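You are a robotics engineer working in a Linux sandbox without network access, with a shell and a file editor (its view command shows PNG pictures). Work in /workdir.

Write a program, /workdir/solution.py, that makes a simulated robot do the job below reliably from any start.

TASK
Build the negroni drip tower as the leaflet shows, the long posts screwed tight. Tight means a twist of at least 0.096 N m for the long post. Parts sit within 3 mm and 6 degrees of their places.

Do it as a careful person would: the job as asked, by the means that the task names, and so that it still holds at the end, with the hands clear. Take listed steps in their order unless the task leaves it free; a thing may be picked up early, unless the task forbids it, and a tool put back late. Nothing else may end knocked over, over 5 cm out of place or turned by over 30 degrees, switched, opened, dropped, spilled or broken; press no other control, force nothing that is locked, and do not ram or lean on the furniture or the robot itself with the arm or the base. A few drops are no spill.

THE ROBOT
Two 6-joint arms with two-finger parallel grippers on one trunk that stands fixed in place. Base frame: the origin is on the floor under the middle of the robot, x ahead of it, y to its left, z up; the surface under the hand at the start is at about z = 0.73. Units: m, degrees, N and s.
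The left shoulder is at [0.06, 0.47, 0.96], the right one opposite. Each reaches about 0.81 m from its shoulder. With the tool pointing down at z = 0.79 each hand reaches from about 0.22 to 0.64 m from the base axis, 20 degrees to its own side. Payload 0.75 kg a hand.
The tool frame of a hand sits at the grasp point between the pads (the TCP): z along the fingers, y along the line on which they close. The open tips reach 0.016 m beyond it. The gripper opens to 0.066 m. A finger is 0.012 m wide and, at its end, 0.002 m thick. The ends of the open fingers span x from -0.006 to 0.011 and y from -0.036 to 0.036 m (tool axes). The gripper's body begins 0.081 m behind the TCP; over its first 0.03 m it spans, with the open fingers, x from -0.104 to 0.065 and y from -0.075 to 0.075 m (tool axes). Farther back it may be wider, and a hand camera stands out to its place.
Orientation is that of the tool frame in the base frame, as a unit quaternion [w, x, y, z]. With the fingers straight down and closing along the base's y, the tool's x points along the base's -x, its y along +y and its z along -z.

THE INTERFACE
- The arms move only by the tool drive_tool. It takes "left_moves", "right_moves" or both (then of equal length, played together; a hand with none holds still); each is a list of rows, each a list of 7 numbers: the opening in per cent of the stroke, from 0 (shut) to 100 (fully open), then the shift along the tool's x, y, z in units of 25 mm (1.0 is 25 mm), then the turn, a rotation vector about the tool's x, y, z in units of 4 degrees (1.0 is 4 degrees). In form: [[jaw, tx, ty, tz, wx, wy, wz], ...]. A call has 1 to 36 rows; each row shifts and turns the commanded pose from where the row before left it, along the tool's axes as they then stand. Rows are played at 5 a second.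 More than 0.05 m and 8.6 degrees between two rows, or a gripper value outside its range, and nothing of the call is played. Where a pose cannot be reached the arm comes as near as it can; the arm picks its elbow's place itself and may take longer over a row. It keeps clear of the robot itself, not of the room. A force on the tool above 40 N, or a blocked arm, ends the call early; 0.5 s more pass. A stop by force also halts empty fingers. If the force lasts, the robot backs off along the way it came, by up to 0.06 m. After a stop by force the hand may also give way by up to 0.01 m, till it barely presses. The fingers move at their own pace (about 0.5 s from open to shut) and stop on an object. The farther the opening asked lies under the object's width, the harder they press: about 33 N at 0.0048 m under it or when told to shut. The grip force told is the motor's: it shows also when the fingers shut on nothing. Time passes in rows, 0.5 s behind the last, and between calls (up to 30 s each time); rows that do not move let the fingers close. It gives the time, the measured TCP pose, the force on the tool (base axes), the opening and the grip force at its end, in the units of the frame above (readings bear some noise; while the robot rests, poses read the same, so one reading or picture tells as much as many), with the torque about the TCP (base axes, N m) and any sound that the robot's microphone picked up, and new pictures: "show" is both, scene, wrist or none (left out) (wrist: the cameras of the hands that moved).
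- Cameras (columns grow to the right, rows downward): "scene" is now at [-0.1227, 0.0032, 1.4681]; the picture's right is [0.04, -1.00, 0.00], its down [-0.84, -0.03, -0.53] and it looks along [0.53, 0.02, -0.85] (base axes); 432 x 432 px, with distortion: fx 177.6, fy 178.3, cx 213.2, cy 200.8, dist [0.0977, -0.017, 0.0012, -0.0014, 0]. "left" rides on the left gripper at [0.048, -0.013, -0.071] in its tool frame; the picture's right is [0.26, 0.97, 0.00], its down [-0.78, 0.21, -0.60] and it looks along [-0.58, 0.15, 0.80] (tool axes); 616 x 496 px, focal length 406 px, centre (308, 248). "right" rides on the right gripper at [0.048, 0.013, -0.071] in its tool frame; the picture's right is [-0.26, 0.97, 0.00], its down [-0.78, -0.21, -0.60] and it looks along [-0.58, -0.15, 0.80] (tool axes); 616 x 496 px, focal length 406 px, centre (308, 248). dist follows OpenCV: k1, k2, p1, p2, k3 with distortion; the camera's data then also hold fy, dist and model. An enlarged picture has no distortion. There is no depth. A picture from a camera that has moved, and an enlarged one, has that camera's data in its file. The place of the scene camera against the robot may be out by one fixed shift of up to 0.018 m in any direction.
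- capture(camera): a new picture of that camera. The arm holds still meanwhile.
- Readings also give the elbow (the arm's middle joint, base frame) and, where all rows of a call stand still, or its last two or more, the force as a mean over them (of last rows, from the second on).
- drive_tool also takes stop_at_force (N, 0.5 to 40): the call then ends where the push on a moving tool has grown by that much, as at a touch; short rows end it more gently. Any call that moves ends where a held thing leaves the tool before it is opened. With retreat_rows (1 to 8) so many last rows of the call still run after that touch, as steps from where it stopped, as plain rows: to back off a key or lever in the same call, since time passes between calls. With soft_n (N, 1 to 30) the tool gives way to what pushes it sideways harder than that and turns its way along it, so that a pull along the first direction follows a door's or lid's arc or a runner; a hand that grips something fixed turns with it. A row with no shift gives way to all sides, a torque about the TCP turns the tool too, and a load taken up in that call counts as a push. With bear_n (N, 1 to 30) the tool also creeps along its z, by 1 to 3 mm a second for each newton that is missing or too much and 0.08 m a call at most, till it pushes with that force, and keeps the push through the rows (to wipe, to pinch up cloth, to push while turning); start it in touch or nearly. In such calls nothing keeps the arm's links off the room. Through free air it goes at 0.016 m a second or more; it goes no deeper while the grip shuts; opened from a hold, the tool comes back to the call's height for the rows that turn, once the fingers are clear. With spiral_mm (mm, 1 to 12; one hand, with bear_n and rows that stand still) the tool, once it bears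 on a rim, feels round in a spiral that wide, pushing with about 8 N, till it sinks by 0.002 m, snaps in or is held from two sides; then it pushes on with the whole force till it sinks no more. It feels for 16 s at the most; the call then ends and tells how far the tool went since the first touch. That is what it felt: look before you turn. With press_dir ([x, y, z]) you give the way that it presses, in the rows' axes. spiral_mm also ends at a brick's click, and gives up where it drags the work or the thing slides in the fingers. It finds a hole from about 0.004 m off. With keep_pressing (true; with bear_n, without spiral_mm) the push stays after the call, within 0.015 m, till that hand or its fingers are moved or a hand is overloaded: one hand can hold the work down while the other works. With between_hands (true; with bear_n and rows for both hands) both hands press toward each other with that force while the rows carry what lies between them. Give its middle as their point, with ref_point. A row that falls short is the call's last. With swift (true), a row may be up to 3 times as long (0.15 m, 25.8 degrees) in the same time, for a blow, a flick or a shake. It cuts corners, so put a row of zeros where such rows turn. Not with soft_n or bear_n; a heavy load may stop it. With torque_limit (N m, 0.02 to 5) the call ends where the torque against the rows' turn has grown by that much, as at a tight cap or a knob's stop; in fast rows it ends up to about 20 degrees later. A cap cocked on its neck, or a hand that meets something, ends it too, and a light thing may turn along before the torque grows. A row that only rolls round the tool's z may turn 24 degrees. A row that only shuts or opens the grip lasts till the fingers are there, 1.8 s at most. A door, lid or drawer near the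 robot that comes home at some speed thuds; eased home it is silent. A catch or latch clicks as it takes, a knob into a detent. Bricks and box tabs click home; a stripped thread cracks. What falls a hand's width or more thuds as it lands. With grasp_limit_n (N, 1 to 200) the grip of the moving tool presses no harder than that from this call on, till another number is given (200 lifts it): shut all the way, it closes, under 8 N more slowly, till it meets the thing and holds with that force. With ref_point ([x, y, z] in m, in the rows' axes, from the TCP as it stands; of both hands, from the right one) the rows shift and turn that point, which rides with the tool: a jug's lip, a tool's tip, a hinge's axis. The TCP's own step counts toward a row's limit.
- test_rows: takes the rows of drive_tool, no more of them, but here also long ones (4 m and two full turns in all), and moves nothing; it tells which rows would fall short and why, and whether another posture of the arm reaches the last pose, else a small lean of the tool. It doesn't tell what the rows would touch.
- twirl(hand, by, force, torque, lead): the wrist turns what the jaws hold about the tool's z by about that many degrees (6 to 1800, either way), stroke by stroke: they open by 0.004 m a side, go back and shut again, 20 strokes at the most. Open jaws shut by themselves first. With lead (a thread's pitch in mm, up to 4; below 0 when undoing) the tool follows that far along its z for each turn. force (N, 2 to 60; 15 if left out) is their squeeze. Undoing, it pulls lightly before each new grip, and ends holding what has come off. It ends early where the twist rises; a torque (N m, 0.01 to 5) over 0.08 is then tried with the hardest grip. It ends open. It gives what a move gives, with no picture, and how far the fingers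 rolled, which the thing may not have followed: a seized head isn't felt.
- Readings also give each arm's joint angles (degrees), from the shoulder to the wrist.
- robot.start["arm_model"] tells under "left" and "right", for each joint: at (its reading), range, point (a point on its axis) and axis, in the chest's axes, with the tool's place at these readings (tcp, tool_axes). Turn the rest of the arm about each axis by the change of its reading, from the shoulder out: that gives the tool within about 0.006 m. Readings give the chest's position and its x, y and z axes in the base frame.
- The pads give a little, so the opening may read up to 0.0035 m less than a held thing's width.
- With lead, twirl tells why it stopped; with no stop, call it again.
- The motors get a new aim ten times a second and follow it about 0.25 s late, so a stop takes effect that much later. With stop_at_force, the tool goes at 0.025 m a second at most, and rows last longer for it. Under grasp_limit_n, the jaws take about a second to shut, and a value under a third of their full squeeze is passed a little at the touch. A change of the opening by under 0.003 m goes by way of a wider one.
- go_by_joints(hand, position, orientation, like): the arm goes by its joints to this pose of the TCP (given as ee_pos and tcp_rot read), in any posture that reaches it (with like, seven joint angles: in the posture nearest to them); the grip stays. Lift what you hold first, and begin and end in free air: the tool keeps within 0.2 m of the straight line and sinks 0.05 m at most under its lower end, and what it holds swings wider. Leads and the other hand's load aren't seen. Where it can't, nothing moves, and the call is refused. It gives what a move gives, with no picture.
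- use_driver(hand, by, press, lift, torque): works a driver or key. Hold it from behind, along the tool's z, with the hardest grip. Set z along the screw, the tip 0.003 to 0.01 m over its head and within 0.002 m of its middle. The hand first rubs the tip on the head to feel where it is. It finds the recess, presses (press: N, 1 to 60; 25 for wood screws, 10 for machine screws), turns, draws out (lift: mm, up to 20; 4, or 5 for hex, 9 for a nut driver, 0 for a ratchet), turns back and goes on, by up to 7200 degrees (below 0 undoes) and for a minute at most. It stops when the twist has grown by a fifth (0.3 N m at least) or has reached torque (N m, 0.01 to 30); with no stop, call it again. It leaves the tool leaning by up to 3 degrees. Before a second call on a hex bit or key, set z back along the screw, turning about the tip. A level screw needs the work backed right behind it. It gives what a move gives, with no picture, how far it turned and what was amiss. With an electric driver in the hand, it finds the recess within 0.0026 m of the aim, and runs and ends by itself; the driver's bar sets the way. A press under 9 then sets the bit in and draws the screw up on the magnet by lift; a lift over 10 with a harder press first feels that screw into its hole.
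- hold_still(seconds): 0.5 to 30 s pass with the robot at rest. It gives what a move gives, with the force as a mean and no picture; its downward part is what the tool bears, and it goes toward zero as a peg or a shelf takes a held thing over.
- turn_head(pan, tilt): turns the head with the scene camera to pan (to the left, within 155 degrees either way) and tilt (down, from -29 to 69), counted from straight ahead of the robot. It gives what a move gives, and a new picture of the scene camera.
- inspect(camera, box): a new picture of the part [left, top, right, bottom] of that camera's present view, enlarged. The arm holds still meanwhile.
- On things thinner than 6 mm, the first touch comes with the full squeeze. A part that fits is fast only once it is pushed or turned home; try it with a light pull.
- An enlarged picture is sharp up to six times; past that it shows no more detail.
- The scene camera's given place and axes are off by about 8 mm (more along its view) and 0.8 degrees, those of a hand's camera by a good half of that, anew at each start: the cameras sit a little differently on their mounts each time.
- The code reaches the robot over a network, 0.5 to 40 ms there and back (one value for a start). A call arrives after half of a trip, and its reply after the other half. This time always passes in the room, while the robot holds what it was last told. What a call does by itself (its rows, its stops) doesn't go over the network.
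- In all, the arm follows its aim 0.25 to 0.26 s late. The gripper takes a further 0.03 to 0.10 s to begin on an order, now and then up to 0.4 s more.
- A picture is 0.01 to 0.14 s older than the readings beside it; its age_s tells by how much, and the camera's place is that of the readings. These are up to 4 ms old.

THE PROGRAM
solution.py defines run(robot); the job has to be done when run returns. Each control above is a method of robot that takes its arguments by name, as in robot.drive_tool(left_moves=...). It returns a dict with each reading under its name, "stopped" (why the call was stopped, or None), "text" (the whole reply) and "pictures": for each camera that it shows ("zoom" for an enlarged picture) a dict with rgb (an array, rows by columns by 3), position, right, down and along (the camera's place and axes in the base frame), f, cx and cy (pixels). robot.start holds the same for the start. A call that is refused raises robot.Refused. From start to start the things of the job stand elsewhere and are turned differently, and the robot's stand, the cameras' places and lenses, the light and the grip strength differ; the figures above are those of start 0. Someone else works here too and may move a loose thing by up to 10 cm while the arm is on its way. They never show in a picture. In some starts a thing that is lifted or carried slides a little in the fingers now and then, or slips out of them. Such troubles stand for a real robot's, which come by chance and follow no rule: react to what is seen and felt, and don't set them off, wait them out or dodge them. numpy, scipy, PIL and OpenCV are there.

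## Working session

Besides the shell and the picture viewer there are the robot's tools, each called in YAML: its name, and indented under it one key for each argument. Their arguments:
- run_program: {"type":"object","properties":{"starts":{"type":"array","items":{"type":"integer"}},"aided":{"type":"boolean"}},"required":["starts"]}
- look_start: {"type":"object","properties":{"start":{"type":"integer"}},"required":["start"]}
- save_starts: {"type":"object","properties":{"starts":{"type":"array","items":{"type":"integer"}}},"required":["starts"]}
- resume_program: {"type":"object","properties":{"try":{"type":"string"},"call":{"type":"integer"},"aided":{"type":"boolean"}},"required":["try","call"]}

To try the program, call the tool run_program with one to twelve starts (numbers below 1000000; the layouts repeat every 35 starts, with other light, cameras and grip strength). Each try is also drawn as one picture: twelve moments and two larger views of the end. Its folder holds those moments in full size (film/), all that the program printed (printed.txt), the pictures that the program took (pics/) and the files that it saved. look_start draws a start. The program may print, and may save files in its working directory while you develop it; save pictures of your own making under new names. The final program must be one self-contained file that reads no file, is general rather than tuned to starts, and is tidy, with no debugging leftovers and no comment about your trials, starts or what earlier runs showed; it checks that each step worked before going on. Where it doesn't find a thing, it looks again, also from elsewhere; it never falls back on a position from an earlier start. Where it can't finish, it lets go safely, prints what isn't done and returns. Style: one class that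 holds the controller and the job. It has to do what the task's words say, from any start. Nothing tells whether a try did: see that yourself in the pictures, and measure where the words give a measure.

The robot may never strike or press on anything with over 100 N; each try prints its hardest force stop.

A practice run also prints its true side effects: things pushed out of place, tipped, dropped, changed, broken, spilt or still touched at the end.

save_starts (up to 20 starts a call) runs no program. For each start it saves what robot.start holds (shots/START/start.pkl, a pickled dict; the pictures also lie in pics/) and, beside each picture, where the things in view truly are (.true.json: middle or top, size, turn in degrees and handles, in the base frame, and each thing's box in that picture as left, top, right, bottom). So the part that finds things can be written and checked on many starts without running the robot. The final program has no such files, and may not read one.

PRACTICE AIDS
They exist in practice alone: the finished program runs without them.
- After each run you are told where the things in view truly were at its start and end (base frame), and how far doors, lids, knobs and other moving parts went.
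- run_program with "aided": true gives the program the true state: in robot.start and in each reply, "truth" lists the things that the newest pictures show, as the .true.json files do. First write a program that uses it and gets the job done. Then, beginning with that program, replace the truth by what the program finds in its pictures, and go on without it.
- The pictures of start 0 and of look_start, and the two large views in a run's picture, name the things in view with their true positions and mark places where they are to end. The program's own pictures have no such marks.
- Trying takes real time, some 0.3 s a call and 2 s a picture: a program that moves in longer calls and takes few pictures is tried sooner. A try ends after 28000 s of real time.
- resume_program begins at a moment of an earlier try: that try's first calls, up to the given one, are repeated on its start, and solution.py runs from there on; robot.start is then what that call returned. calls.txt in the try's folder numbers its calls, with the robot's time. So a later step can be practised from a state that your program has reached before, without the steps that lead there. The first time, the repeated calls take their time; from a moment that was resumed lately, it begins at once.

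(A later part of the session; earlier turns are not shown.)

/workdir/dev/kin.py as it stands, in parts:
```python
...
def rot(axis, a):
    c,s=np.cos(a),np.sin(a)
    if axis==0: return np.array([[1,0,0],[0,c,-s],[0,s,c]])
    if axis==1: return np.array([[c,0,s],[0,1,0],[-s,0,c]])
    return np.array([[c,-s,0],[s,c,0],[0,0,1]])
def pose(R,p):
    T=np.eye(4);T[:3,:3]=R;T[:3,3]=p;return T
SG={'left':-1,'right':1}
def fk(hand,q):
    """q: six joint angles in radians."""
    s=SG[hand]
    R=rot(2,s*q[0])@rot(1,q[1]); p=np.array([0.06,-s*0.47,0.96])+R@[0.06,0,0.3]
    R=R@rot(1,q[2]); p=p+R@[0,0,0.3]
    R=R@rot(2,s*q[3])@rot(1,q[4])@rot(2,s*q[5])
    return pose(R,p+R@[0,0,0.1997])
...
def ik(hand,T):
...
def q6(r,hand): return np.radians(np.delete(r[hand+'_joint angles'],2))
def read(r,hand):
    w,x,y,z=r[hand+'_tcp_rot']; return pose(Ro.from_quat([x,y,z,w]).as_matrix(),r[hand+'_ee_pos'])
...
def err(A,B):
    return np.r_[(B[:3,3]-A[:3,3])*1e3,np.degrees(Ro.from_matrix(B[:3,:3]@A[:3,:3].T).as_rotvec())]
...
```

```bash
cd /workdir; ls runs; ls runs/004*/; cut -c1-170 runs/004*/printed.txt | head -75
```

```text
002_start1
003_start0
004_start0
calls.txt
film
film.png
log.pkl
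pics
printed.txt
solution.py
zero [ 0.4  -0.7  -3.4   0.23  1.03 -0.11] [5.1, -0.9, 3.2] 4.0 1.561716079711914
zero [ 0.4  -0.7  -3.5   0.23  1.03 -0.11] [5.5, -0.6, 2.7] 4.9 1.8998868465423584
zero [ 0.3  -0.7  -3.6   0.23  1.03 -0.11] [4.9, -2.2, 2.8] 5.8 2.2247631549835205
time_s: 5.8
left_ee_pos: [0.3003, 0.4493, 1.0464]
left_tcp_rot: [-0.009, 0.001, 1.0, 0.002]
left_force: [4.9, -2.2, 2.8]
left_mean force: [5.05, -0.8, 2.81]
left_torque: [0.02, 0.16, -0.01]
left_finger_gap: 0.066
left_finger_force: 0.1
left_joint angles: [5.0, -21.6, 0.0, 114.4, -0.1, 88.2, 4.9]
left_elbow: [0.005, 0.4749, 1.2611]
right_ee_pos: [0.3019, -0.449, 1.0463]
right_tcp_rot: [-0.005, -0.003, 1.0, -0.001]
right_force: [5.5, 0.0, 1.6]
right_mean force: [6.0, 0.88, 1.57]
right_torque: [0.03, -0.24, 0.0]
right_finger_gap: 0.066
right_finger_force: 0.1
right_joint angles: [5.0, -21.5, 0.0, 114.4, -0.1, 87.7, 4.7]
right_elbow: [0.0061, -0.4751, 1.2612]
left joints allow a turn about the tool's z of: [180.0, -170.0]
chest position: [0.0001, 0.0, 0.9601]
chest axes: [[1.0, 0.0, 0.0], [0.0, 1.0, 0.0], [0.0, 0.0, 1.0]]
head pan, tilt: [2.2, 57.7]
[0.1, 0, 0] [-3.5  -1.8  -5.8   0.23  0.8  -0.11] [-6.7, 0.1, -3.6] 7.2 3.0
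[0, -0.1, 0] [-2.    0.   -6.2   0.34  0.8  -0.23] [-6.8, 2.5, -3.4] 8.5 3.5
[0, 0, -0.05] [ 0.4  -1.    0.1   0.34  0.34 -0.11] [1.1, -0.8, 3.5] 9.4 3.9
[0.001, 0, 0] [-0.8  -1.2  -2.2   0.34  0.46 -0.11] [-0.9, 0.0, 2.7] 10.1 4.2
[0.001, 0, 0] [-1.7  -0.5  -2.3   0.34  0.46 -0.11] [0.0, -0.9, 2.0] 10.8 4.5
[0.001, 0, 0] [-2.3   0.2  -3.1   0.34  0.69 -0.11] [-3.6, 0.8, 0.6] 11.6 4.7
[-0.001, 0, 0] [-1.    0.1  -3.4   0.34  0.57 -0.11] [0.8, 0.0, 1.7] 12.3 5.2
[-0.001, 0, 0] [ 0.1   0.1  -3.5   0.34  0.57 -0.11] [2.6, -0.7, 3.4] 13.0 5.5
[-0.001, 0, 0] [-0.5   0.7  -5.6   0.46  0.92 -0.11] [3.7, -1.3, 2.9] 13.7 5.7
[-0.001, 0, 0] [ 0.4   0.8  -5.7   0.46  0.92 -0.11] [6.3, -1.1, 2.1] 14.4 6.0
[0, 0.001, 0] [-0.2   0.   -6.5   0.46  1.03 -0.11] [6.3, -1.7, 2.7] 15.2 6.3
[0, 0.001, 0] [-0.5  -0.8  -6.9   0.46  1.15 -0.11] [5.5, -2.3, 1.4] 15.9 6.5
[0, 0.001, 0] [-0.1  -0.8  -7.    0.46  1.15 -0.11] [6.1, -1.7, 1.5] 16.6 6.8
[0, 0.001, 0] [ 0.   -1.2  -7.1   0.46  1.15 -0.23] [6.9, -2.2, 1.5] 17.3 7.3
[0, 0, 0.001] [ 0.   -0.8  -8.2   0.46  1.15 -0.11] [7.0, -1.7, 1.2] 18.0 7.7
[0, 0, 0.001] [-0.1  -0.7  -9.2   0.46  1.15 -0.11] [6.4, -2.2, -0.1] 18.8 8.0
[0, 0, 0.001] [ -1.    -0.4  -10.3    0.57   1.26  -0.11] [1.5, -2.0, -1.4] 19.5 8.3
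[0, 0, 0.001] [ -1.5   -0.2  -11.1    0.57   1.38  -0.11] [4.0, -1.7, -2.8] 20.2 8.5
[-0.1, 0.1, 0.05] [ 2.9  -2.1  -5.1   0.23  0.46 -0.11] [6.0, 0.3, 1.7] 21.7 9.1
left 1 [-1.55  1.59 -3.98  0.58  0.29 -0.21] None [ 0.01  0.3   0.25 -0.31  0.09 -0.17] 11.2
left 2 [-0.22  0.8  -3.09  0.2   0.76  0.32] None [-0.14  0.57 -0.29  0.49  0.44 -0.34] 14.2
left 3 [ 0.77  1.24 -8.31  0.79  0.56  0.14] None [-0.14  1.06 -0.27 -0.14  0.16 -0.11] 16.2
left 4 [ -0.07   0.21 -10.62   1.19   1.24   0.21] None [ 0.19  1.53  0.01 -0.25  0.07  0.43] 18.2
left 5 [-2.31  0.29 -2.3   0.24  0.47 -0.17] None [ 0.08  0.06  0.29 -0.01  0.15 -0.14] 19.8
left 6 [-0.52  2.8  -9.43  0.71  0.9  -0.28] None [-0.2   0.54  0.63 -0.06  0.14 -0.46] 22.1
left 7 [-1.37  0.42 -1.58 -0.    0.64  0.02] None [-0.06  0.27 -0.1   0.3   0.32 -0.4 ] 24.1
left 8 [-1.25  2.37 -1.65  0.42  0.01  0.37] None [ 0.09  0.02  0.37 -0.12 -0.03  0.42] 26.6
left 9 [-0.35  3.27 -9.18  1.68  0.43 -0.04] None [-0.01  0.64  0.52 -0.05  0.47 -0.1 ] 28.7
left 10 [-0.62 -0.21 -3.97  0.62  0.94 -0.04] None [ 0.24  0.86 -0.15 -0.24  0.51  0.11] 31.0
left 11 [-1.86  0.85 -2.4   0.36  0.46 -0.01] None [ 0.09  0.11  0.17 -0.15  0.31 -0.01] 32.5
left 12 [-0.42  1.38 -2.9   0.23  0.55  0.11] None [-0.19  0.27  0.07  0.37  0.06 -0.3 ] 34.4
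left 13 [-0.78  0.07 -5.2   0.4   0.61  0.07] None [ 0.09  0.56 -0.08 -0.06  0.23  0.08] 36.2
left 14 [ -2.54   3.41 -12.33   0.95   1.26  -0.11] None [-0.17  0.91  0.7   0.26  0.   -0.36] 38.7
left 15 [ -0.67  -0.32 -16.55   1.19   1.87   0.14] None [ 0.15  2.03 -0.28 -0.2   0.44  0.25] 41.1
left 16 [ 0.11 -0.41 -6.51  0.52  1.16 -0.31] None [ 0.19  1.18 -0.08 -0.3   0.3  -0.02] 42.9
left 17 [-0.44  1.61 -3.6   0.53  0.42 -0.12] None [-0.1   0.27  0.05 -0.23  0.22 -0.02] 44.8
left 18 [-0.8   1.53 -5.81  0.39  0.69 -0.14] None [-0.09  0.43  0.07  0.37  0.12 -0.43] 47.2
left 19 [  0.85   1.48 -18.14   1.56   1.46   0.2 ] None [-0.2   2.05 -0.04 -0.01  0.21 -0.09] 50.0
left 20 [-0.89 -0.02 -2.6   0.36  0.51 -0.36] None [ 0.17  0.44  0.01 -0.12  0.15 -0.22] 52.1
left 21 [-1.34  0.1  -4.84  0.62  0.36 -0.12] None [ 0.    0.66 -0.23  0.35  0.3  -0.28] 54.4
left 22 [-0.6   0.6  -6.43  0.41  0.55 -0.09] None [-0.1   0.48  0.2   0.23  0.02 -0.25] 56.2
left 23 [ -0.07   1.35 -15.95   1.6    1.23  -0.12] None [-0.13  1.76 -0.01 -0.13  0.39 -0.04] 58.1
left 24 [-1.75 -0.08 -2.24  0.09  0.44 -0.15] None [ 0.06  0.26  0.03  0.39  0.01 -0.22] 59.8
left 25 [ 0.05  1.33 -4.55  0.79  0.65  0.46] None [-0.21  0.82  0.04  0.16  0.38  0.25] 61.9
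left 26 [ 0.39 -0.08  0.55  0.2   0.16 -0.22] None [-0.13  0.18 -0.36 -0.02  0.56 -0.25] 63.3
left 27 [-1.31  4.82 -6.29  1.14  0.73  0.28] None [-0.22  0.3   0.54  0.03  0.6   0.01] 65.3
left 28 [-0.56  1.12 -2.3   0.52  0.19 -0.31] None [-0.03  0.28 -0.    0.21  0.35 -0.64] 66.5
left 29 [-0.21 -0.16 -3.67  0.51  0.42  0.12] None [-0.06  0.57 -0.37  0.39  0.23 -0.21] 68.2
left 30 [-0.36  2.72 -9.63  0.93  1.01  0.1 ] None [-0.19  0.56  0.61 -0.15  0.17 -0.2 ] 70.0
```

```bash
cd /workdir; python3 -c "
import pickle
from PIL import Image
L=pickle.load(open('runs/004_start0/log.pkl','rb'))
W=Image.new('RGB',(616*3,496*2))
for k,i in enumerate([0,5,11,20,40,50]):
    h,T,r=L[i]; W.paste(Image.fromarray(r['pictures'][h]['rgb']),((k%3)*616,(k//3)*496))
W.save('/tmp/b.png')"
```

```text
(no output)
```

View /tmp/b.png

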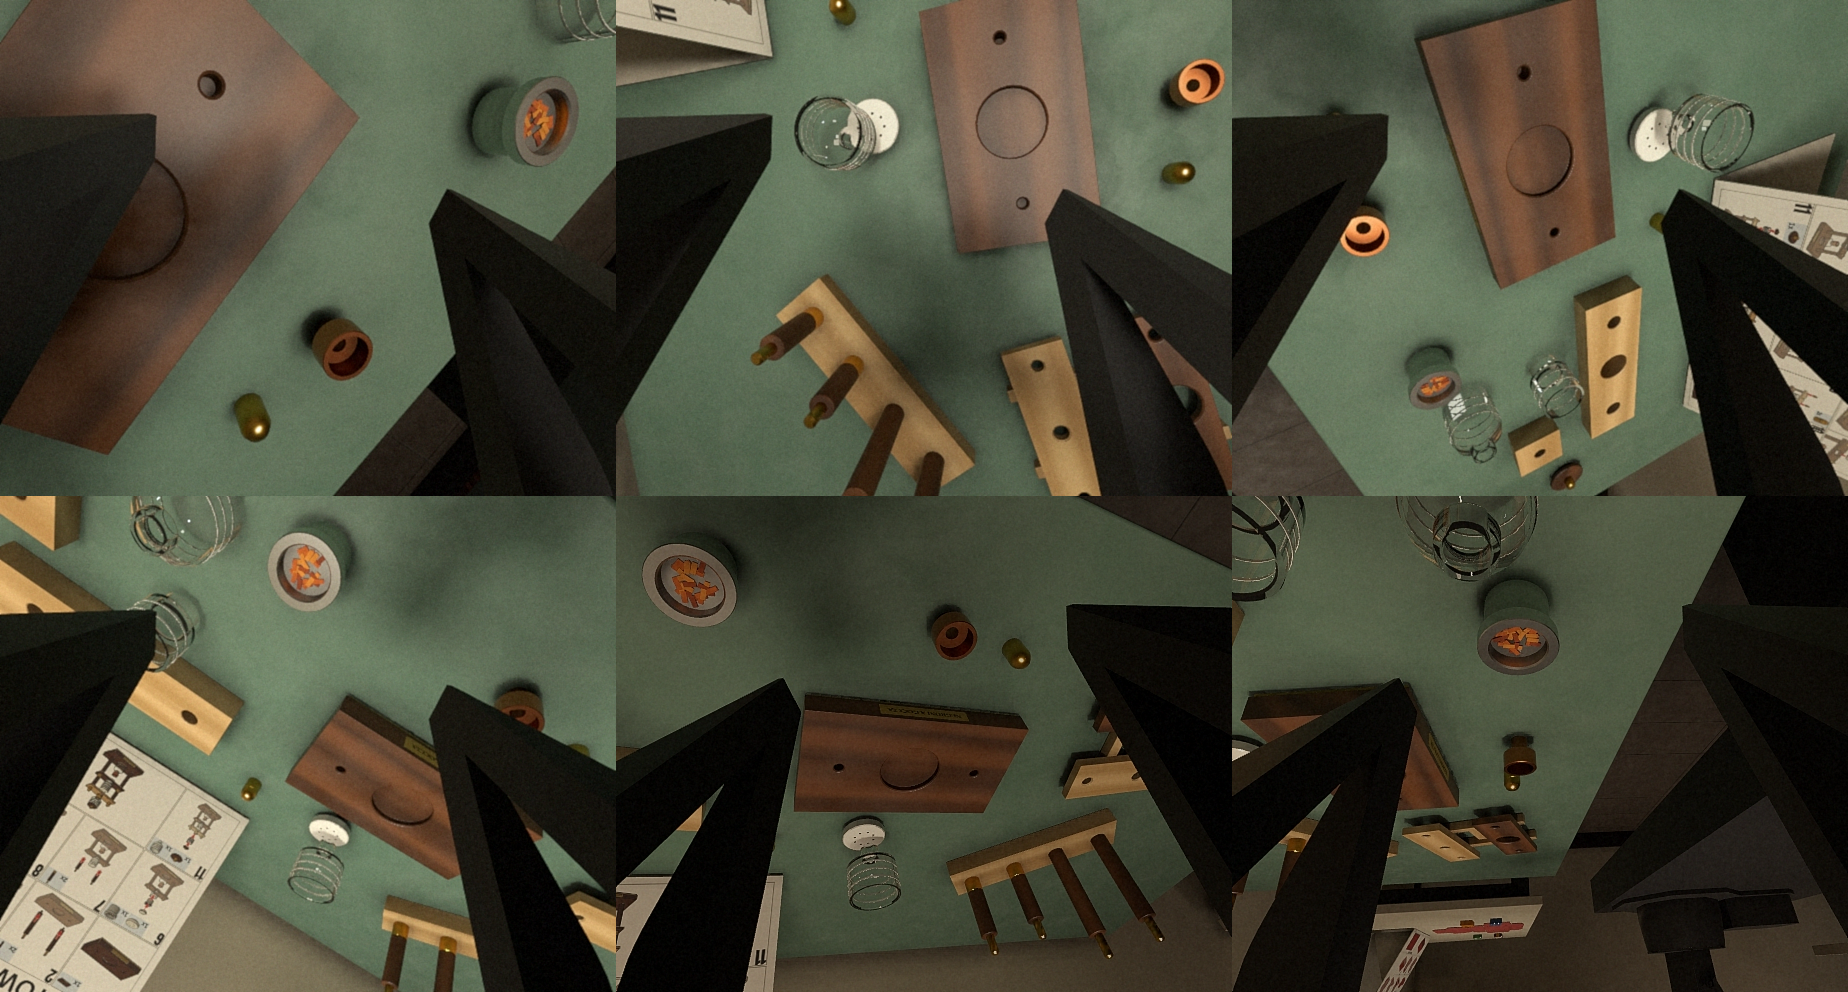

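```bash
cd /workdir; cat > dev/vis.py <<'EOF'
import cv2
from kin import *
from scipy.optimize import least_squares
def se3(x): return pose(Ro.from_rotvec(x[:3]).as_matrix(),x[3:6])
def inv(T): return pose(T[:3,:3].T,-T[:3,:3].T@T[:3,3])
def ap(T,P): return P@T[:3,:3].T+T[:3,3]
def campose(p):
    R=np.array([p['right'],p['down'],p['along']],float).T; u,_,v=np.linalg.svd(R); return pose(u@v,p['position'])
def proj(p,C,P):
    v=(P-C[:3,3])@C[:3,:3]; return v[...,:2]/np.maximum(v[...,2:],1e-3)*p['f']+[p['cx']-.5,p['cy']-.5]
def feat(p,s=0.8):
    return cv2.GaussianBlur(np.log(p['rgb'].astype(np.float32)+12),(0,0),s)
def line(a,b,n):
    a,b=np.array(a,float),np.array(b,float);t=(np.arange(n)[:,None]+.5)/n
    return a+t*(b-a),np.tile((b-a)/np.linalg.norm(b-a),(n,1))
def circle(c,r,n):
    a=np.arange(n)*2*np.pi/n
    return np.array(c)+r*np.c_[np.cos(a),np.sin(a),0*a],np.c_[-np.sin(a),np.cos(a),0*a]
def cat(L): return np.concatenate([l[0] for l in L]),np.concatenate([l[1] for l in L])
def boxedges(sx,sy,z0,z1,eye,d=0.004):
    c=[(sx,sy),(-sx,sy),(-sx,-sy),(sx,-sy)];L=[]
    vis=[eye[1]>sy,eye[0]<-sx,eye[1]<-sy,eye[0]>sx]
    for i in range(4):
        a,b=c[i],c[(i+1)%4];n=int(np.hypot(a[0]-b[0],a[1]-b[1])/d)
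        L.append(line((*a,z1),(*b,z1),n))
        if vis[i]!=vis[i-1]: L.append(line((*a,z0),(*a,z1),max(2,int((z1-z0)/d))))
    return L
def search(F,uv,n,L,ok=None):
    s=np.arange(-L-1,L+1.01,0.5,dtype=np.float32); t=np.c_[-n[:,1],n[:,0]]
    pr=0
    for k in(-1.5,0,1.5):
        X=(uv[:,None]+s[None,:,None]*n[:,None]+k*t[:,None]).astype(np.float32)
        pr=pr+cv2.remap(F,X[...,0],X[...,1],cv2.INTER_LINEAR,borderMode=cv2.BORDER_REPLICATE)/3
    d=pr[:,2:]-pr[:,:-2]; m=d.mean(2,keepdims=True)
    g=np.sqrt((m[...,0]**2)+4*((d-m)**2).sum(2)); s=s[1:-1]
    if ok is not None:
        X=X[:,1:-1]; g=g*(cv2.remap(ok,X[...,0],X[...,1],cv2.INTER_NEAREST)>0)
    i=np.clip(np.argmax(g*np.exp(-0.5*(s/L)**2),1),1,len(s)-2); k=np.arange(len(i))
    a,b,c=g[k,i-1],g[k,i],g[k,i+1]
    o=s[i]+0.5*np.clip(0.5*(a-c)/np.minimum(a-2*b+c,-1e-6),-1,1)
    return o,b*((b>=a*0.97)&(b>=c*0.97))
def fingermask(hand,L):
    med=np.median(np.array([r['pictures'][hand]['rgb'] for h,T,r in L if h==hand]),0).max(2)
    m=cv2.morphologyEx((med<48).astype(np.uint8),cv2.MORPH_OPEN,np.ones((5,5)))
    return (cv2.dilate(m,np.ones((11,11)))==0).astype(np.uint8)
EOF
cat > dev/cal1.py <<'EOF'
import sys
from vis import *
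L=pickle.load(open(sys.argv[1],'rb'))
B=pose(rot(2,np.radians(-85)),[0.473,0.101,0.73])
SH=[pose(rot(2,np.radians(-74)),[0.347,0.346,0.744]),pose(rot(2,np.radians(-74)),[0.443,0.374,0.744])]
def model(C):
    P,T=cat(boxedges(.1,.06,0,.026,ap(inv(B),C[:3,3]))+[circle((0,0,.026),.0285,40),circle((.066,0,.026),.0055,12),circle((-.066,0,.026),.0055,12)])
    return ap(B,P),T@B[:3,:3].T
M={h:fingermask(h,L) for h in SG}
out=[];ims=[]
for h,T,r in L:
    p=r['pictures'][h];C0=campose(p);F=feat(p)
    rgb=cv2.GaussianBlur(p['rgb'].astype(np.float32),(0,0),1.5)+4
    red=np.clip((np.log(rgb[...,0]/rgb[...,1])-0.1)*10,-1,1)*M[h]
    red[(np.log(rgb[...,1]/rgb[...,2])>0.45)&(rgb[...,0]>130)]*=0
    red4=cv2.resize(red,None,fx=.25,fy=.25,interpolation=cv2.INTER_AREA)
    cor=ap(B,np.array([[a*.1,b*.06,z] for a in(-1,1) for b in(-1,1) for z in(0,.026)]))
    tcp=read(r,h)[:3,3]
    def mv(x): 
        R=Ro.from_rotvec(x[:3]).as_matrix(); return pose(R,tcp-R@tcp+x[3:])@C0
    def sc(x):
        m=np.zeros(red4.shape,np.uint8); cv2.fillConvexPoly(m,cv2.convexHull((proj(p,mv(x),cor)*4).astype(np.int32)),1,shift=4); return red4[m>0].sum()
    rng=np.random.default_rng(0);x=np.zeros(6);b=sc(x)
    for k in range(900):
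        y=x+rng.normal(size=6)*[.03,.03,.03,.004,.004,.004]*rng.choice([1,.3,.1]);s=sc(y)-30*np.sum((y[3:]/.01)**2)*0.1
        if s>b:x,b=y,s
    for Ls in(10,7,5,3,2,2):
        C=mv(x);P,Tn=model(C);uv=proj(p,C,P);t=proj(p,C,P+Tn*1e-4)-uv;t/=np.linalg.norm(t,axis=1,keepdims=True);n=np.c_[t[:,1],-t[:,0]]
        o,g=search(F,uv,n,Ls,M[h]);k=(g>0.03)&(uv[:,0]>3)&(uv[:,1]>3)&(uv[:,0]<612)&(uv[:,1]<492)
        tg=uv+o[:,None]*n
        f=lambda x:np.r_[((proj(p,mv(x),P[k])-tg[k])*n[k]).sum(1),x[3:]/.03]
        s=least_squares(f,x,loss='cauchy',f_scale=max(.4,Ls/6),x_scale=.01);x=s.x
    cov=np.linalg.inv(s.jac.T@s.jac)
    rms=np.median(abs(s.fun))
    print(h,np.degrees(x[:3]),x[3:]*1e3,k.sum(),'%.2f'%rms,'sd %.2f %.1f'%(np.degrees(np.sqrt(np.trace(cov[:3,:3]))),1e3*np.sqrt(np.trace(cov[3:,3:]))),np.degrees(q6(r,h)).round(0))
    out.append(dict(h=h,r={k:v for k,v in r.items() if k!='pictures'},T=T,C0=C0,C=mv(x),P=P[k],n=n[k],tg=tg[k],rms=rms,cov=cov,p={k:v for k,v in p.items() if k!='rgb'}))
    im=p['rgb'].copy()
    for u in proj(p,mv(x),P): cv2.circle(im,tuple((u*16).astype(int)),12,(0,255,255),-1,shift=4)
    ims.append(cv2.resize(im,None,fx=.5,fy=.5,interpolation=cv2.INTER_AREA))
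pickle.dump(out,open('/tmp/cal1.pkl','wb'))
cv2.imwrite('/tmp/b.png',np.vstack([np.hstack(ims[i*6:i*6+6]) for i in (0,1,6,7)])[...,::-1])
EOF
cd dev; time python3 cal1.py ../runs/004_start0/log.pkl
```

```text
left [ 2.01 -1.59 -1.26] [-7.71  0.22 -8.27] 105 0.14 sd 0.53 1.1 [ 37.  40.  73.  32.  54. 147.]
left [ 1.64 -1.81 -1.8 ] [ 0.48 -5.89 -2.2 ] 117 0.09 sd 2.10 8.0 [  41.   10.  103.  -31.   54. -122.]
left [ 1.24 -1.96 -0.98] [ 7.02  0.34 -4.64] 140 0.13 sd 0.58 1.8 [45. 42. 52. -1. 86. -3.]
left [ 1.48 -1.07 -1.36] [11.47  1.44 -8.4 ] 209 0.17 sd 0.56 2.7 [ 34.  10.  91.   3.  83. -36.]
left [ 3.53 -0.1  -1.77] [ 4.13 -8.88 -3.72] 90 0.08 sd 1.16 5.2 [  18.   19.   84.   -1.   65. -142.]
left [ 2.26 -1.88 -0.49] [-3.9   1.9  -9.75] 163 0.20 sd 1.09 5.3 [26. 24. 68. 26. 70. 90.]
left [ 1.9  -1.22 -2.38] [ 6.05 -4.52 -1.45] 109 0.09 sd 0.48 2.9 [ 30.   6. 124.  -9.  43. -70.]
left [ 1.07 -2.07 -1.77] [ 6.14  4.38 -3.87] 169 0.12 sd 0.30 1.3 [57. 25. 92.  2. 68. 57.]
left [ 0.27 -3.05 -0.73] [ 0.08  6.3  -6.73] 174 0.14 sd 0.63 4.3 [ 70.  25.  65.  -4.  78. 130.]
left [ 2.36 -1.34 -0.97] [ 5.86 -1.5   1.8 ] 204 0.11 sd 0.39 2.8 [ 30. -36. 137.   2.  50. -39.]
left [ 1.11 -2.7  -1.38] [-5.25 -3.77 -2.7 ] 123 0.08 sd 0.83 3.5 [  28.    9.  104.  -20.   41. -126.]
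left [ 1.55 -2.2  -1.62] [ 3.58 -7.47  0.19] 196 0.11 sd 0.41 1.8 [ 50.   7. 105. -23.  56. -47.]
left [ 7.64 -0.94 -1.35] [  6.49 -26.27  13.56] 126 0.15 sd 0.70 3.0 [ 32.  35.  60.  -8.  69. -85.]
left [ 1.17 -2.53 -1.3 ] [ 1.52  5.16 -2.49] 103 0.10 sd 0.54 1.3 [43. 45. 55. -2. 74. 76.]
left [ 2.49 -1.63 -0.81] [ 3.6  -4.27 -3.87] 209 0.15 sd 0.48 1.9 [ 31.  32.  63.   1.  86. -68.]
left [ 2.63 -0.56 -0.97] [ 3.38 -2.56 -4.09] 193 0.15 sd 0.56 3.4 [  14.  -13.  112.   14.   68. -113.]
left [ 1.88 -1.63 -1.56] [-1.39  1.94 -8.92] 175 0.12 sd 0.49 2.0 [ 35.  13. 101.  35.  42.  54.]
left [ 0.86 -2.19 -1.35] [-2.54 -3.17 -2.3 ] 106 0.17 sd 0.62 1.8 [  42.   46.   59.  -30.   54. -149.]
left [ 2.4  -1.2  -0.44] [ 8.16  1.56 -4.69] 143 0.10 sd 0.66 2.5 [45. 31. 64. -1. 80. 77.]
left [ 1.87 -1.33 -1.51] [ 6.98 -1.99 -5.92] 190 0.12 sd 0.43 2.0 [ 32.   6. 102.   3.  68. -60.]
left [ 0.31 -2.33 -1.45] [ 3.33  2.99 -1.44] 145 0.13 sd 0.63 4.2 [ 71.  30.  72. -11.  61.  94.]
left [ 0.87 -2.01 -0.77] [-1.38  4.2  -3.3 ] 112 0.12 sd 0.79 2.9 [ 40.  42.  51.  -5.  62. 132.]
left [-0.3   0.13 -2.17] [ 5.64 11.17  5.46] 105 0.11 sd 1.21 7.0 [51. 15. 94. 22. 46. 36.]
left [ 1.68 -1.28 -1.42] [ 5.77  2.72 -0.61] 137 0.10 sd 0.53 2.1 [48. 22. 91.  1. 66. 59.]
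left [ 1.21 -2.2  -1.35] [ 6.82 -4.3   1.07] 212 0.12 sd 0.35 2.5 [ 61. -26. 133. -11.  52.  -2.]
left [ 1.45 -1.42 -2.23] [ 4.87 -0.04 -2.92] 172 0.11 sd 0.36 2.2 [ 47.   2. 130.  10.  40.  -2.]
left [ 1.17 -1.99 -1.49] [ 4.1   2.5  -4.81] 205 0.10 sd 0.42 2.4 [ 56.  -3. 115.   9.  46.  71.]
left [ 1.06 -2.   -1.79] [-0.08  2.15 -5.24] 206 0.09 sd 0.35 1.6 [ 52.   6. 110.   4.  34. 105.]
left [ 0.47 -2.38 -1.59] [ 2.08  1.99 -2.01] 192 0.11 sd 0.41 2.1 [ 69.  16.  94. -18.  54. 126.]
left [ 1.56 -1.95 -0.59] [-3.37  0.69 -6.86] 199 0.18 sd 0.89 4.6 [ 36.  21.  71.   5.  58. 154.]
left [ 2.87 -0.31 -0.71] [ 2.67  5.17 -5.07] 160 0.09 sd 0.54 4.4 [  9. -41. 139.  31.  70.  10.]
left [ 2.4  -1.74 -1.11] [ 5.59 -2.21 -2.44] 143 0.11 sd 0.52 3.0 [ 38.  -2. 105.   2.  81. -51.]
left [ 1.64 -2.26 -1.12] [ 8.12  0.69 -3.26] 204 0.10 sd 0.43 2.8 [ 53.  -5. 109.   0.  77.  18.]
left [ 2.25 -1.01 -1.05] [ 8.78 -0.08 -6.51] 217 0.13 sd 0.46 2.8 [ 21.  -1.  99.   0.  83. -52.]
left [ 1.85 -2.31 -0.56] [ 6.66 -2.08 -4.81] 186 0.13 sd 0.55 3.3 [52.  5. 88.  6. 83.  4.]
left [ 1.24 -2.24 -1.32] [-0.37  4.07 -4.26] 147 0.13 sd 0.41 1.2 [ 48.  40.  62.  -4.  64. 121.]
right [-0.63  2.22  1.15] [ 5.13 -8.31 -1.84] 77 0.06 sd 1.06 6.9 [63. 16. 79.  6. 79. 69.]
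right [-0.3   2.48  0.95] [ 6.45 -9.67  2.19] 135 0.09 sd 0.53 3.3 [57.  8. 98. 12. 54. 60.]
right [-1.61  2.37  0.71] [ 7.18 -4.59  0.92] 195 0.10 sd 0.48 3.1 [70. 19. 74. -5. 70. 19.]
right [1.11 3.17 0.7 ] [ 0.99 -0.54  4.4 ] 217 0.10 sd 0.29 1.1 [ 32.  34.  77.   7.  61. -76.]
right [-1.09  2.55  0.58] [ 7.84 -5.73  2.54] 202 0.15 sd 0.44 2.5 [65. 24. 79.  2. 63. 30.]
right [1.31 3.7  1.31] [ 0.39 -1.61  4.52] 219 0.06 sd 0.36 2.0 [ 34.  36.  52.   0.  97. -65.]
right [0.36 3.33 1.69] [-0.63 -4.41  5.33] 147 0.06 sd 0.36 1.2 [ 47.  51.  39.   8.  82. -94.]
right [0.13 3.05 0.5 ] [ 3.66 -2.6   5.46] 211 0.08 sd 0.36 2.7 [ 51.   5. 111.  10.  54. -24.]
right [1.01 2.61 0.92] [1.59 0.26 6.07] 222 0.10 sd 0.37 2.7 [ 30.  -9. 120.  16.  46. -68.]
right [-0.61  1.72  0.9 ] [ 7.26 -4.52  0.26] 219 0.11 sd 0.46 3.1 [ 64.   6. 100.  24.  41.  49.]
right [2.47 2.42 2.01] [ 3.81  5.26 -0.81] 218 0.13 sd 0.39 2.8 [  20.   -5.  108.   26.   62. -121.]
right [-1.85  2.71 -1.09] [ 7.51 -9.8   1.84] 129 0.07 sd 0.54 3.6 [ 67.   8.  95. -33.  64.  17.]
right [0.76 3.39 0.19] [ 2.44 -1.94  3.38] 212 0.09 sd 0.23 1.1 [ 34.  30.  86.  -0.  59. -51.]
right [-0.74  3.41  0.32] [ 11.21 -12.12   1.81] 134 0.09 sd 0.56 1.8 [52. 32. 79.  9. 32. 82.]
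right [1.51 2.66 0.64] [1.58 1.87 7.89] 86 0.06 sd 0.73 4.2 [ 36.  12. 115.  28.  45. -90.]
right [2.06 2.44 1.68] [1.89 3.1  3.63] 229 0.11 sd 0.40 2.8 [  20.    3.  101.   22.   60. -105.]
right [-0.42  3.06  0.35] [ 4.85 -5.19  4.63] 222 0.07 sd 0.31 2.5 [ 60.   1. 115.   5.  60.  12.]
right [1.41 2.24 1.13] [4.38 1.32 5.49] 207 0.14 sd 0.30 1.6 [ 30.  14. 105.  33.  34. -89.]
right [-2.22  2.34 -1.84] [-6.8  -9.6   3.02] 137 0.07 sd 0.67 6.0 [  53.  -13.  120.  -32.   45. -104.]
right [0.56 2.27 0.92] [ 6.68 -4.22  4.71] 210 0.08 sd 0.29 1.6 [ 42.   8. 104.  23.  38.  -8.]
right [-1.92  3.02 -0.48] [ 1.64 -6.47  1.65] 223 0.08 sd 0.42 3.8 [ 70. -18. 118. -25.  68. -27.]
right [1.78 2.41 1.4 ] [-0.83  1.79  9.1 ] 210 0.09 sd 0.32 2.4 [  28.   -9.  119.   27.   57. -106.]
right [-1.44  1.55 -1.02] [  2.11 -11.69   6.19] 127 0.11 sd 0.36 1.2 [ 57.  35.  83. -17.  34.  20.]
right [1.58 2.07 1.7 ] [-2.71  3.22  7.93] 219 0.08 sd 0.37 3.3 [  21.  -31.  131.   26.   56. -120.]
right [-1.76  2.6  -1.63] [ 6.32 -9.35  0.01] 210 0.08 sd 0.30 1.6 [ 60.  18.  93. -40.  55. -20.]
right [0.35 2.72 0.17] [ 2.82 -2.42  4.06] 193 0.07 sd 0.41 4.0 [ 36. -25. 142.   7.  36. -22.]
right [0.41 2.76 1.8 ] [ 9.27 -7.8   3.72] 170 0.15 sd 0.53 2.8 [47. 33. 58. 15. 68. 19.]
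right [-0.62  4.29  1.78] [  9.64 -10.52  11.9 ] 153 0.15 sd 0.75 4.4 [ 62.  42.  36.   1. 103.  51.]
right [  0.09  13.67 -12.55] [30.15 58.21 -7.16] 27 0.47 sd 6.67 49.7 [ 71. -23. 140. -44.  55. -42.]
right [-1.45  3.18 -0.03] [11.39 -9.66  3.57] 148 0.12 sd 0.43 1.6 [56. 34. 70. -1. 44. 62.]
right [1.06 2.63 1.7 ] [-1.72 -0.86  4.81] 210 0.08 sd 0.40 2.4 [  32.   14.   82.   18.   65. -111.]
right [0.07 3.4  0.33] [ 3.97 -4.02  4.51] 205 0.08 sd 0.26 1.6 [ 50.  20.  92.   0.  69. -10.]
right [-1.04  2.36 -0.08] [ 7.4  -5.91  2.84] 224 0.08 sd 0.30 2.0 [ 59.  -1. 118.  -0.  33.  -1.]
right [-0.86  2.5  -1.24] [-15.74   3.93  11.81] 122 0.06 sd 0.97 13.2 [ 38. -34. 151.  -2.  47. -64.]
right [-0.28  2.54  0.85] [ 8.16 -5.42  4.22] 191 0.14 sd 0.29 0.9 [54. 43. 64. 11. 51. -0.]
right [-1.91  2.14 -1.71] [-14.94  -4.03  20.59] 96 0.08 sd 1.08 10.5 [ 43.   0. 129.   9.  33. -71.]
real	0m6.556s
user	0m6.436s
sys	0m0.240s
```

```bash
cd /workdir/dev; cat > cal2.py <<'EOF'
import sys
from vis import *
D=[d for d in pickle.load(open('/tmp/cal1.pkl','rb')) if d['rms']<0.25 and len(d['P'])>100]
B=pose(rot(2,np.radians(-85)),[0.473,0.101,0.73])
def chain(hand,q):
    s=SG[hand];o=np.array([0.06,-s*0.47,0.96]);ax=[];pt=[]
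    R=rot(2,s*q[0]);ax.append(s*R[:,2]);pt.append(o);ax.append(R[:,1]);pt.append(o)
    R=R@rot(1,q[1]);p=o+R@[.06,0,.3];ax.append(R[:,1]);pt.append(p)
    R=R@rot(1,q[2]);ax.append(s*R[:,2]);p=p+R@[0,0,.3];pt.append(p)
    R=R@rot(2,s*q[3]);ax.append(R[:,1]);pt.append(p)
    R=R@rot(1,q[4]);ax.append(s*R[:,2]);pt.append(p)
    return np.array(ax),np.array(pt),p+R[:,2]*.2
def grav(hand,q):
    ax,pt,t=chain(hand,q)
    ms=[(1,0.8,pt[1]+.7*(pt[2]-pt[1])),(2,0.75,(pt[2]+pt[3])/2+.1*(pt[3]-pt[2])),(4,0.7,pt[4]+.4*(t-pt[4]))]
    return np.array([sum(np.cross(c-pt[j],[0,0,-9.81*m])@ax[j] for k,m,c in ms if k>=j or (j==3 and k==4)) for j in range(6)])
for h in SG:
    E=[d for d in D if d['h']==h]
    X=np.array([inv(read(d['r'],h))@d['C0'] for d in E]);X0=pose(Ro.from_matrix(X[:,:3,:3]).mean().as_matrix(),X[:,:3,3].mean(0))
    print(h,'nominal',X0[:3,3]*1e3,X[:,:3,3].std(0)*1e3,X0[:3,:3].round(4).tolist())
    for d in E:
        d['X0']=X0;d['q']=ik(h,d['C0']@inv(X0));d['g']=grav(h,d['q']);d['qc']=ik(h,d['T'])
        d['Pb']=ap(inv(B),d['P'])
        d['kind']=np.where(np.hypot(d['Pb'][:,0],d['Pb'][:,1])<.03,1,np.where(np.hypot(abs(d['Pb'][:,0])-.066,d['Pb'][:,1])<.007,2,0))
def model(d,x,mode):
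    y=x[8:38] if d['h']=='left' else x[38:68]
    dq=y[:6].copy()
    if mode>=1: dq+=y[12:18]*d['g']
    if mode>=2: dq+=y[18:24]*np.tanh((d['qc']-d['q'])/0.002)
    if mode>=3: dq+=y[24:30]*(d['qc']-d['q'])*100
    return fk(d['h'],d['q']+dq)@d['X0']@se3(y[6:12])
def pts(d,x):
    P=d['Pb'].copy();k=d['kind']
    P[k==1,:2]*=1+x[3]/.0285
    c=np.c_[np.sign(P[k==2,0])*.066,np.zeros((k==2).sum())]
    P[k==2,:2]=c*(1+x[4]/.066)+(P[k==2,:2]-c)*(1+x[5]/.0055)
    return ap(B@se3([0,0,x[2],x[0],x[1],0]),P)
def res1(d,x,mode,e=np.zeros(6)):
    return ((proj(d['p'],model(d,x,mode)@se3(e),pts(d,x))+x[6:8]*100-d['tg'])*d['n']).sum(1)
for mode in range(4):
    f=lambda x:np.r_[np.concatenate([res1(d,x,mode) for d in D]),x/0.03,x[:2]/.0003]
    s=least_squares(f,np.zeros(68) if mode==0 else x,loss='soft_l1',f_scale=.5,x_scale=.01,max_nfev=25);x=s.x
    print('mode',mode,'med',np.median(abs(s.fun)),'base',x[:6]*1e3,x[6:8]*100)
    for y in(x[8:38],x[38:]):
        print(' off',np.degrees(y[:6]),'cam',np.degrees(y[6:9]),y[9:12]*1e3,'\n  flex',np.degrees(y[12:18]),'fric',np.degrees(y[18:24]),np.degrees(y[24:30]))
    print([round(float(np.median(abs(res1(d,x,mode)))),1) for d in D])
pickle.dump((D,x),open('/tmp/cal2.pkl','wb'))
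EOF
time python3 cal2.py
```

```text
left nominal [ 48.11 -13.07 -71.11] [0.87 0.69 0.24] [[0.2573, -0.7756, -0.5765], [0.9663, 0.2064, 0.1536], [-0.0001, -0.5966, 0.8026]]
right nominal [ 47.73  13.02 -69.01] [0.54 0.51 0.2 ] [[-0.2552, -0.7757, -0.5773], [0.9669, -0.2054, -0.1515], [-0.0011, -0.5968, 0.8024]]
mode 0 med 0.3113295046010169 base [ 1.22 -1.83 -3.38 -0.04 -0.06 -0.85] [ 0.26 -0.97]
 off [ 1.08  0.05  0.16 -2.67 -0.42  0.2 ] cam [ 0.25  0.07 -0.21] [1.98 2.29 5.17] 
  flex [ 0. -0. -0.  0.  0. -0.] fric [-0. -0.  0.  0. -0.  0.] [ 0. -0.  0. -0.  0. -0.]
 off [-1.36 -0.1  -0.49  2.5   2.87 -1.3 ] cam [-0.1   0.61 -0.65] [-0.92  3.56  2.42] 
  flex [0. 0. 0. 0. 0. 0.] fric [0. 0. 0. 0. 0. 0.] [0. 0. 0. 0. 0. 0.]
[0.6, 0.4, 0.4, 0.4, 0.4, 0.6, 0.3, 0.3, 0.2, 0.4, 0.3, 0.2, 0.2, 0.3, 0.3, 0.3, 0.5, 0.3, 0.4, 0.3, 0.3, 0.5, 0.3, 0.3, 0.3, 0.2, 0.1, 0.2, 0.4, 0.3, 0.3, 0.3, 0.3, 0.2, 0.3, 0.3, 0.3, 0.3, 0.3, 0.2, 0.4, 0.4, 0.2, 0.3, 0.4, 0.5, 0.3, 0.6, 0.3, 0.3, 0.3, 0.5, 0.3, 0.2, 0.4, 0.5, 0.3, 0.4, 0.5, 0.2, 0.4, 0.3, 0.2, 0.3, 0.3, 0.4, 0.3]
mode 1 med 0.2916872078243002 base [ 1.55 -2.59 -4.29 -0.04 -0.07 -0.87] [ 0.36 -0.25]
 off [ 1.17 -0.02  0.26 -2.67 -0.44  0.22] cam [ 0.19  0.09 -0.21] [1.92 2.58 4.94] 
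  flex [ 0.    0.01 -0.01 -0.1  -0.06  0.  ] fric [ 0.  0.  0.  0. -0.  0.] [-0.  0. -0. -0.  0. -0.]
 off [-1.32 -0.27 -0.14  2.49  2.81 -1.27] cam [-0.13  0.68 -0.59] [-1.35  4.27  1.77] 
  flex [-0.    0.01 -0.05 -0.34 -0.29  0.  ] fric [0. 0. 0. 0. 0. 0.] [0. 0. 0. 0. 0. 0.]
[0.5, 0.4, 0.3, 0.3, 0.4, 0.6, 0.3, 0.3, 0.2, 0.3, 0.3, 0.3, 0.2, 0.3, 0.3, 0.3, 0.6, 0.2, 0.4, 0.3, 0.3, 0.4, 0.3, 0.3, 0.3, 0.2, 0.1, 0.2, 0.3, 0.4, 0.3, 0.3, 0.4, 0.2, 0.3, 0.4, 0.2, 0.3, 0.3, 0.2, 0.5, 0.2, 0.1, 0.4, 0.5, 0.3, 0.3, 0.6, 0.4, 0.2, 0.2, 0.5, 0.3, 0.3, 0.3, 0.4, 0.2, 0.3, 0.2, 0.4, 0.3, 0.3, 0.2, 0.2, 0.4, 0.3, 0.4]
mode 2 med 0.2737757901660195 base [ 1.38 -2.48 -3.98 -0.04 -0.07 -0.87] [0.41 0.01]
 off [ 1.15 -0.07  0.27 -2.67 -0.42  0.21] cam [ 0.16  0.08 -0.21] [2.01 2.53 5.04] 
  flex [-0.    0.01 -0.01 -0.07 -0.02 -0.  ] fric [ 0.01  0.    0.01  0.    0.02 -0.02] [-0.  0.  0.  0. -0. -0.]
 off [-1.32 -0.17 -0.12  2.5   2.85 -1.28] cam [-0.17  0.7  -0.58] [-1.41  4.32  1.6 ] 
  flex [ 0.    0.01 -0.09 -0.26 -0.21  0.  ] fric [ 0.01 -0.02 -0.    0.01 -0.    0.05] [0. 0. 0. 0. 0. 0.]
[0.5, 0.3, 0.2, 0.4, 0.5, 0.7, 0.2, 0.3, 0.2, 0.3, 0.3, 0.3, 0.2, 0.3, 0.3, 0.3, 0.6, 0.3, 0.3, 0.3, 0.2, 0.3, 0.4, 0.3, 0.3, 0.2, 0.2, 0.2, 0.3, 0.3, 0.3, 0.2, 0.3, 0.2, 0.4, 0.4, 0.2, 0.3, 0.3, 0.2, 0.5, 0.2, 0.2, 0.3, 0.5, 0.3, 0.2, 0.6, 0.3, 0.2, 0.2, 0.4, 0.2, 0.2, 0.3, 0.4, 0.2, 0.2, 0.2, 0.4, 0.2, 0.3, 0.1, 0.1, 0.5, 0.3, 0.5]
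mode 3 med 0.2669856880613696 base [ 1.43 -2.55 -3.82 -0.04 -0.06 -0.88] [0.42 0.02]
 off [ 1.16 -0.09  0.26 -2.67 -0.42  0.21] cam [ 0.17  0.07 -0.22] [2.11 2.53 5.08] 
  flex [ 0.    0.01 -0.01 -0.09 -0.   -0.  ] fric [ 0.02 -0.   -0.01  0.02  0.03 -0.01] [-0.02 -0.    0.02 -0.04 -0.03 -0.02]
 off [-1.32 -0.09 -0.13  2.49  2.88 -1.28] cam [-0.16  0.71 -0.58] [-1.5   4.53  1.23] 
  flex [-0.    0.01 -0.1  -0.3  -0.22  0.  ] fric [-0.   -0.    0.01 -0.   -0.05  0.06] [ 0.03 -0.01 -0.    0.02  0.09  0.01]
[0.5, 0.3, 0.2, 0.3, 0.4, 0.6, 0.2, 0.3, 0.2, 0.4, 0.3, 0.3, 0.2, 0.3, 0.3, 0.3, 0.5, 0.3, 0.4, 0.3, 0.2, 0.3, 0.4, 0.4, 0.3, 0.2, 0.2, 0.2, 0.3, 0.3, 0.3, 0.3, 0.3, 0.3, 0.5, 0.4, 0.2, 0.3, 0.2, 0.2, 0.4, 0.2, 0.2, 0.2, 0.5, 0.3, 0.2, 0.5, 0.3, 0.2, 0.3, 0.3, 0.2, 0.2, 0.3, 0.4, 0.1, 0.2, 0.1, 0.4, 0.2, 0.4, 0.1, 0.2, 0.4, 0.2, 0.3]
real	0m15.736s
user	0m20.308s
sys	0m0.100s
```

```bash
cd /workdir/dev; cat > cal3.py <<'EOF'
from vis import *
D,x=pickle.load(open('/tmp/cal2.pkl','rb'))
for h in SG:
    E=[d for d in D if d['h']==h]
    def f(y,w): return np.concatenate([err(se3(np.r_[0,0,0,y[6:9]*w])@read(d['r'],h)@d['X0']@se3(y[:6]),d['C0']) for d in E])
    for w in(0,1):
        s=least_squares(f,np.zeros(9),args=(w,));print(h,s.x*1e3,s.fun.reshape(-1,6).std(0),(E[0]['X0']@se3(s.x[:6]))[:3,3]*1e3)
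    e=np.array([err(fk(h,q6(d['r'],h)),read(d['r'],h)) for d in E]);print(' fk',e.mean(0),e.std(0))
    e=np.array([np.degrees(ik(h,read(d['r'],h))-q6(d['r'],h)) for d in E]);print(' q',e.mean(0),e.std(0))
    e=np.array([np.degrees(d['q']-q6(d['r'],h)) for d in E]);print(' qcam',e.mean(0),e.std(0))
for s in range(10):
    d=pickle.load(open(f'../shots/{s}/start.pkl','rb'))
    print(s,[ (inv(read(d,h))@campose(d['pictures'][h]))[:3,3]*1e3 for h in SG],[np.degrees(Ro.from_matrix((inv(read(d,h))@campose(d['pictures'][h]))[:3,:3]).as_rotvec()) for h in SG],[d['pictures'][h]['f'] for h in SG])
EOF
python3 cal3.py
```

```text
left [-0. -0. -0. -0.  0. -0.  0.  0.  0.] [0.29 0.22 0.19 0.05 0.05 0.05] [ 48.11 -13.07 -71.11]
left [-0.   -0.   -0.    0.3  -0.03  0.27 -0.49 -1.01  0.34] [0.17 0.14 0.17 0.05 0.05 0.05] [ 48.05 -12.74 -70.88]
 fk [-0.16  0.23  0.12 -0.02 -0.01  0.05] [0.24 0.28 0.37 0.07 0.07 0.06]
 q [-0.   -0.08  0.08 -0.01 -0.02  0.06] [0.04 0.04 0.06 0.09 0.07 0.09]
 qcam [ 0.15  0.01 -0.07 -0.08  0.09  0.23] [0.07 0.08 0.1  0.1  0.11 0.12]
right [-0. -0. -0.  0. -0.  0.  0.  0.  0.] [0.46 0.45 0.22 0.05 0.06 0.05] [ 47.73  13.02 -69.01]
right [-0.   -0.   -0.   -0.4   1.04 -1.78 -0.    1.08 -1.93] [0.17 0.17 0.14 0.05 0.06 0.05] [ 48.05  12.69 -71.06]
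 fk [-0.26 -0.17  0.    0.04 -0.01 -0.02] [0.31 0.27 0.36 0.05 0.07 0.06]
 q [ 0.01 -0.09  0.14  0.01 -0.08  0.03] [0.04 0.06 0.1  0.1  0.1  0.09]
 qcam [ 0.04 -0.06  0.11  0.07 -0.06  0.02] [0.06 0.08 0.17 0.08 0.09 0.11]
0 [array([ 48.43, -13.88, -71.37]), array([ 48.21,  13.96, -69.09])] [array([-31.21, -23.93,  72.4 ]), array([-25.65, -33.36, 100.81])] [405.5, 405.5]
1 [array([ 48.88, -13.33, -70.82]), array([ 47.4 ,  13.28, -69.44])] [array([-31.17, -23.93,  72.34]), array([-25.68, -33.28, 100.73])] [405.5, 405.5]
2 [array([ 48.36, -11.72, -71.6 ]), array([ 47.42,  11.99, -69.15])] [array([-31.13, -23.96,  72.46]), array([-25.68, -33.38, 100.9 ])] [405.5, 405.5]
3 [array([ 48.77, -12.97, -71.2 ]), array([ 47.38,  13.11, -69.51])] [array([-31.19, -23.95,  72.44]), array([-25.72, -33.39, 100.92])] [405.5, 405.5]
4 [array([ 46.95, -12.73, -71.48]), array([ 48.78,  12.1 , -69.24])] [array([-31.04, -23.93,  72.56]), array([-25.52, -33.44, 100.94])] [405.5, 405.5]
5 [array([ 49.14, -13.38, -70.76]), array([ 47.58,  13.5 , -68.97])] [array([-31.28, -23.95,  72.3 ]), array([-25.7 , -33.39, 100.71])] [405.5, 405.5]
6 [array([ 47.81, -11.97, -71.2 ]), array([ 47.53,  12.32, -69.5 ])] [array([-31.05, -23.9 ,  72.5 ]), array([-25.58, -33.27, 100.85])] [405.5, 405.5]
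7 [array([ 48.53, -13.37, -71.3 ]), array([ 47.53,  13.82, -69.11])] [array([-31.09, -24.06,  72.4 ]), array([-25.62, -33.38, 100.87])] [405.5, 405.5]
8 [array([ 48.2 , -12.07, -71.01]), array([ 47.32,  12.01, -69.6 ])] [array([-31.2 , -23.98,  72.4 ]), array([-25.71, -33.35, 100.85])] [405.5, 405.5]
9 [array([ 48.25, -11.74, -71.16]), array([ 47.46,  11.99, -69.06])] [array([-31.2 , -23.87,  72.48]), array([-25.76, -33.33, 100.89])] [405.5, 405.5]
```

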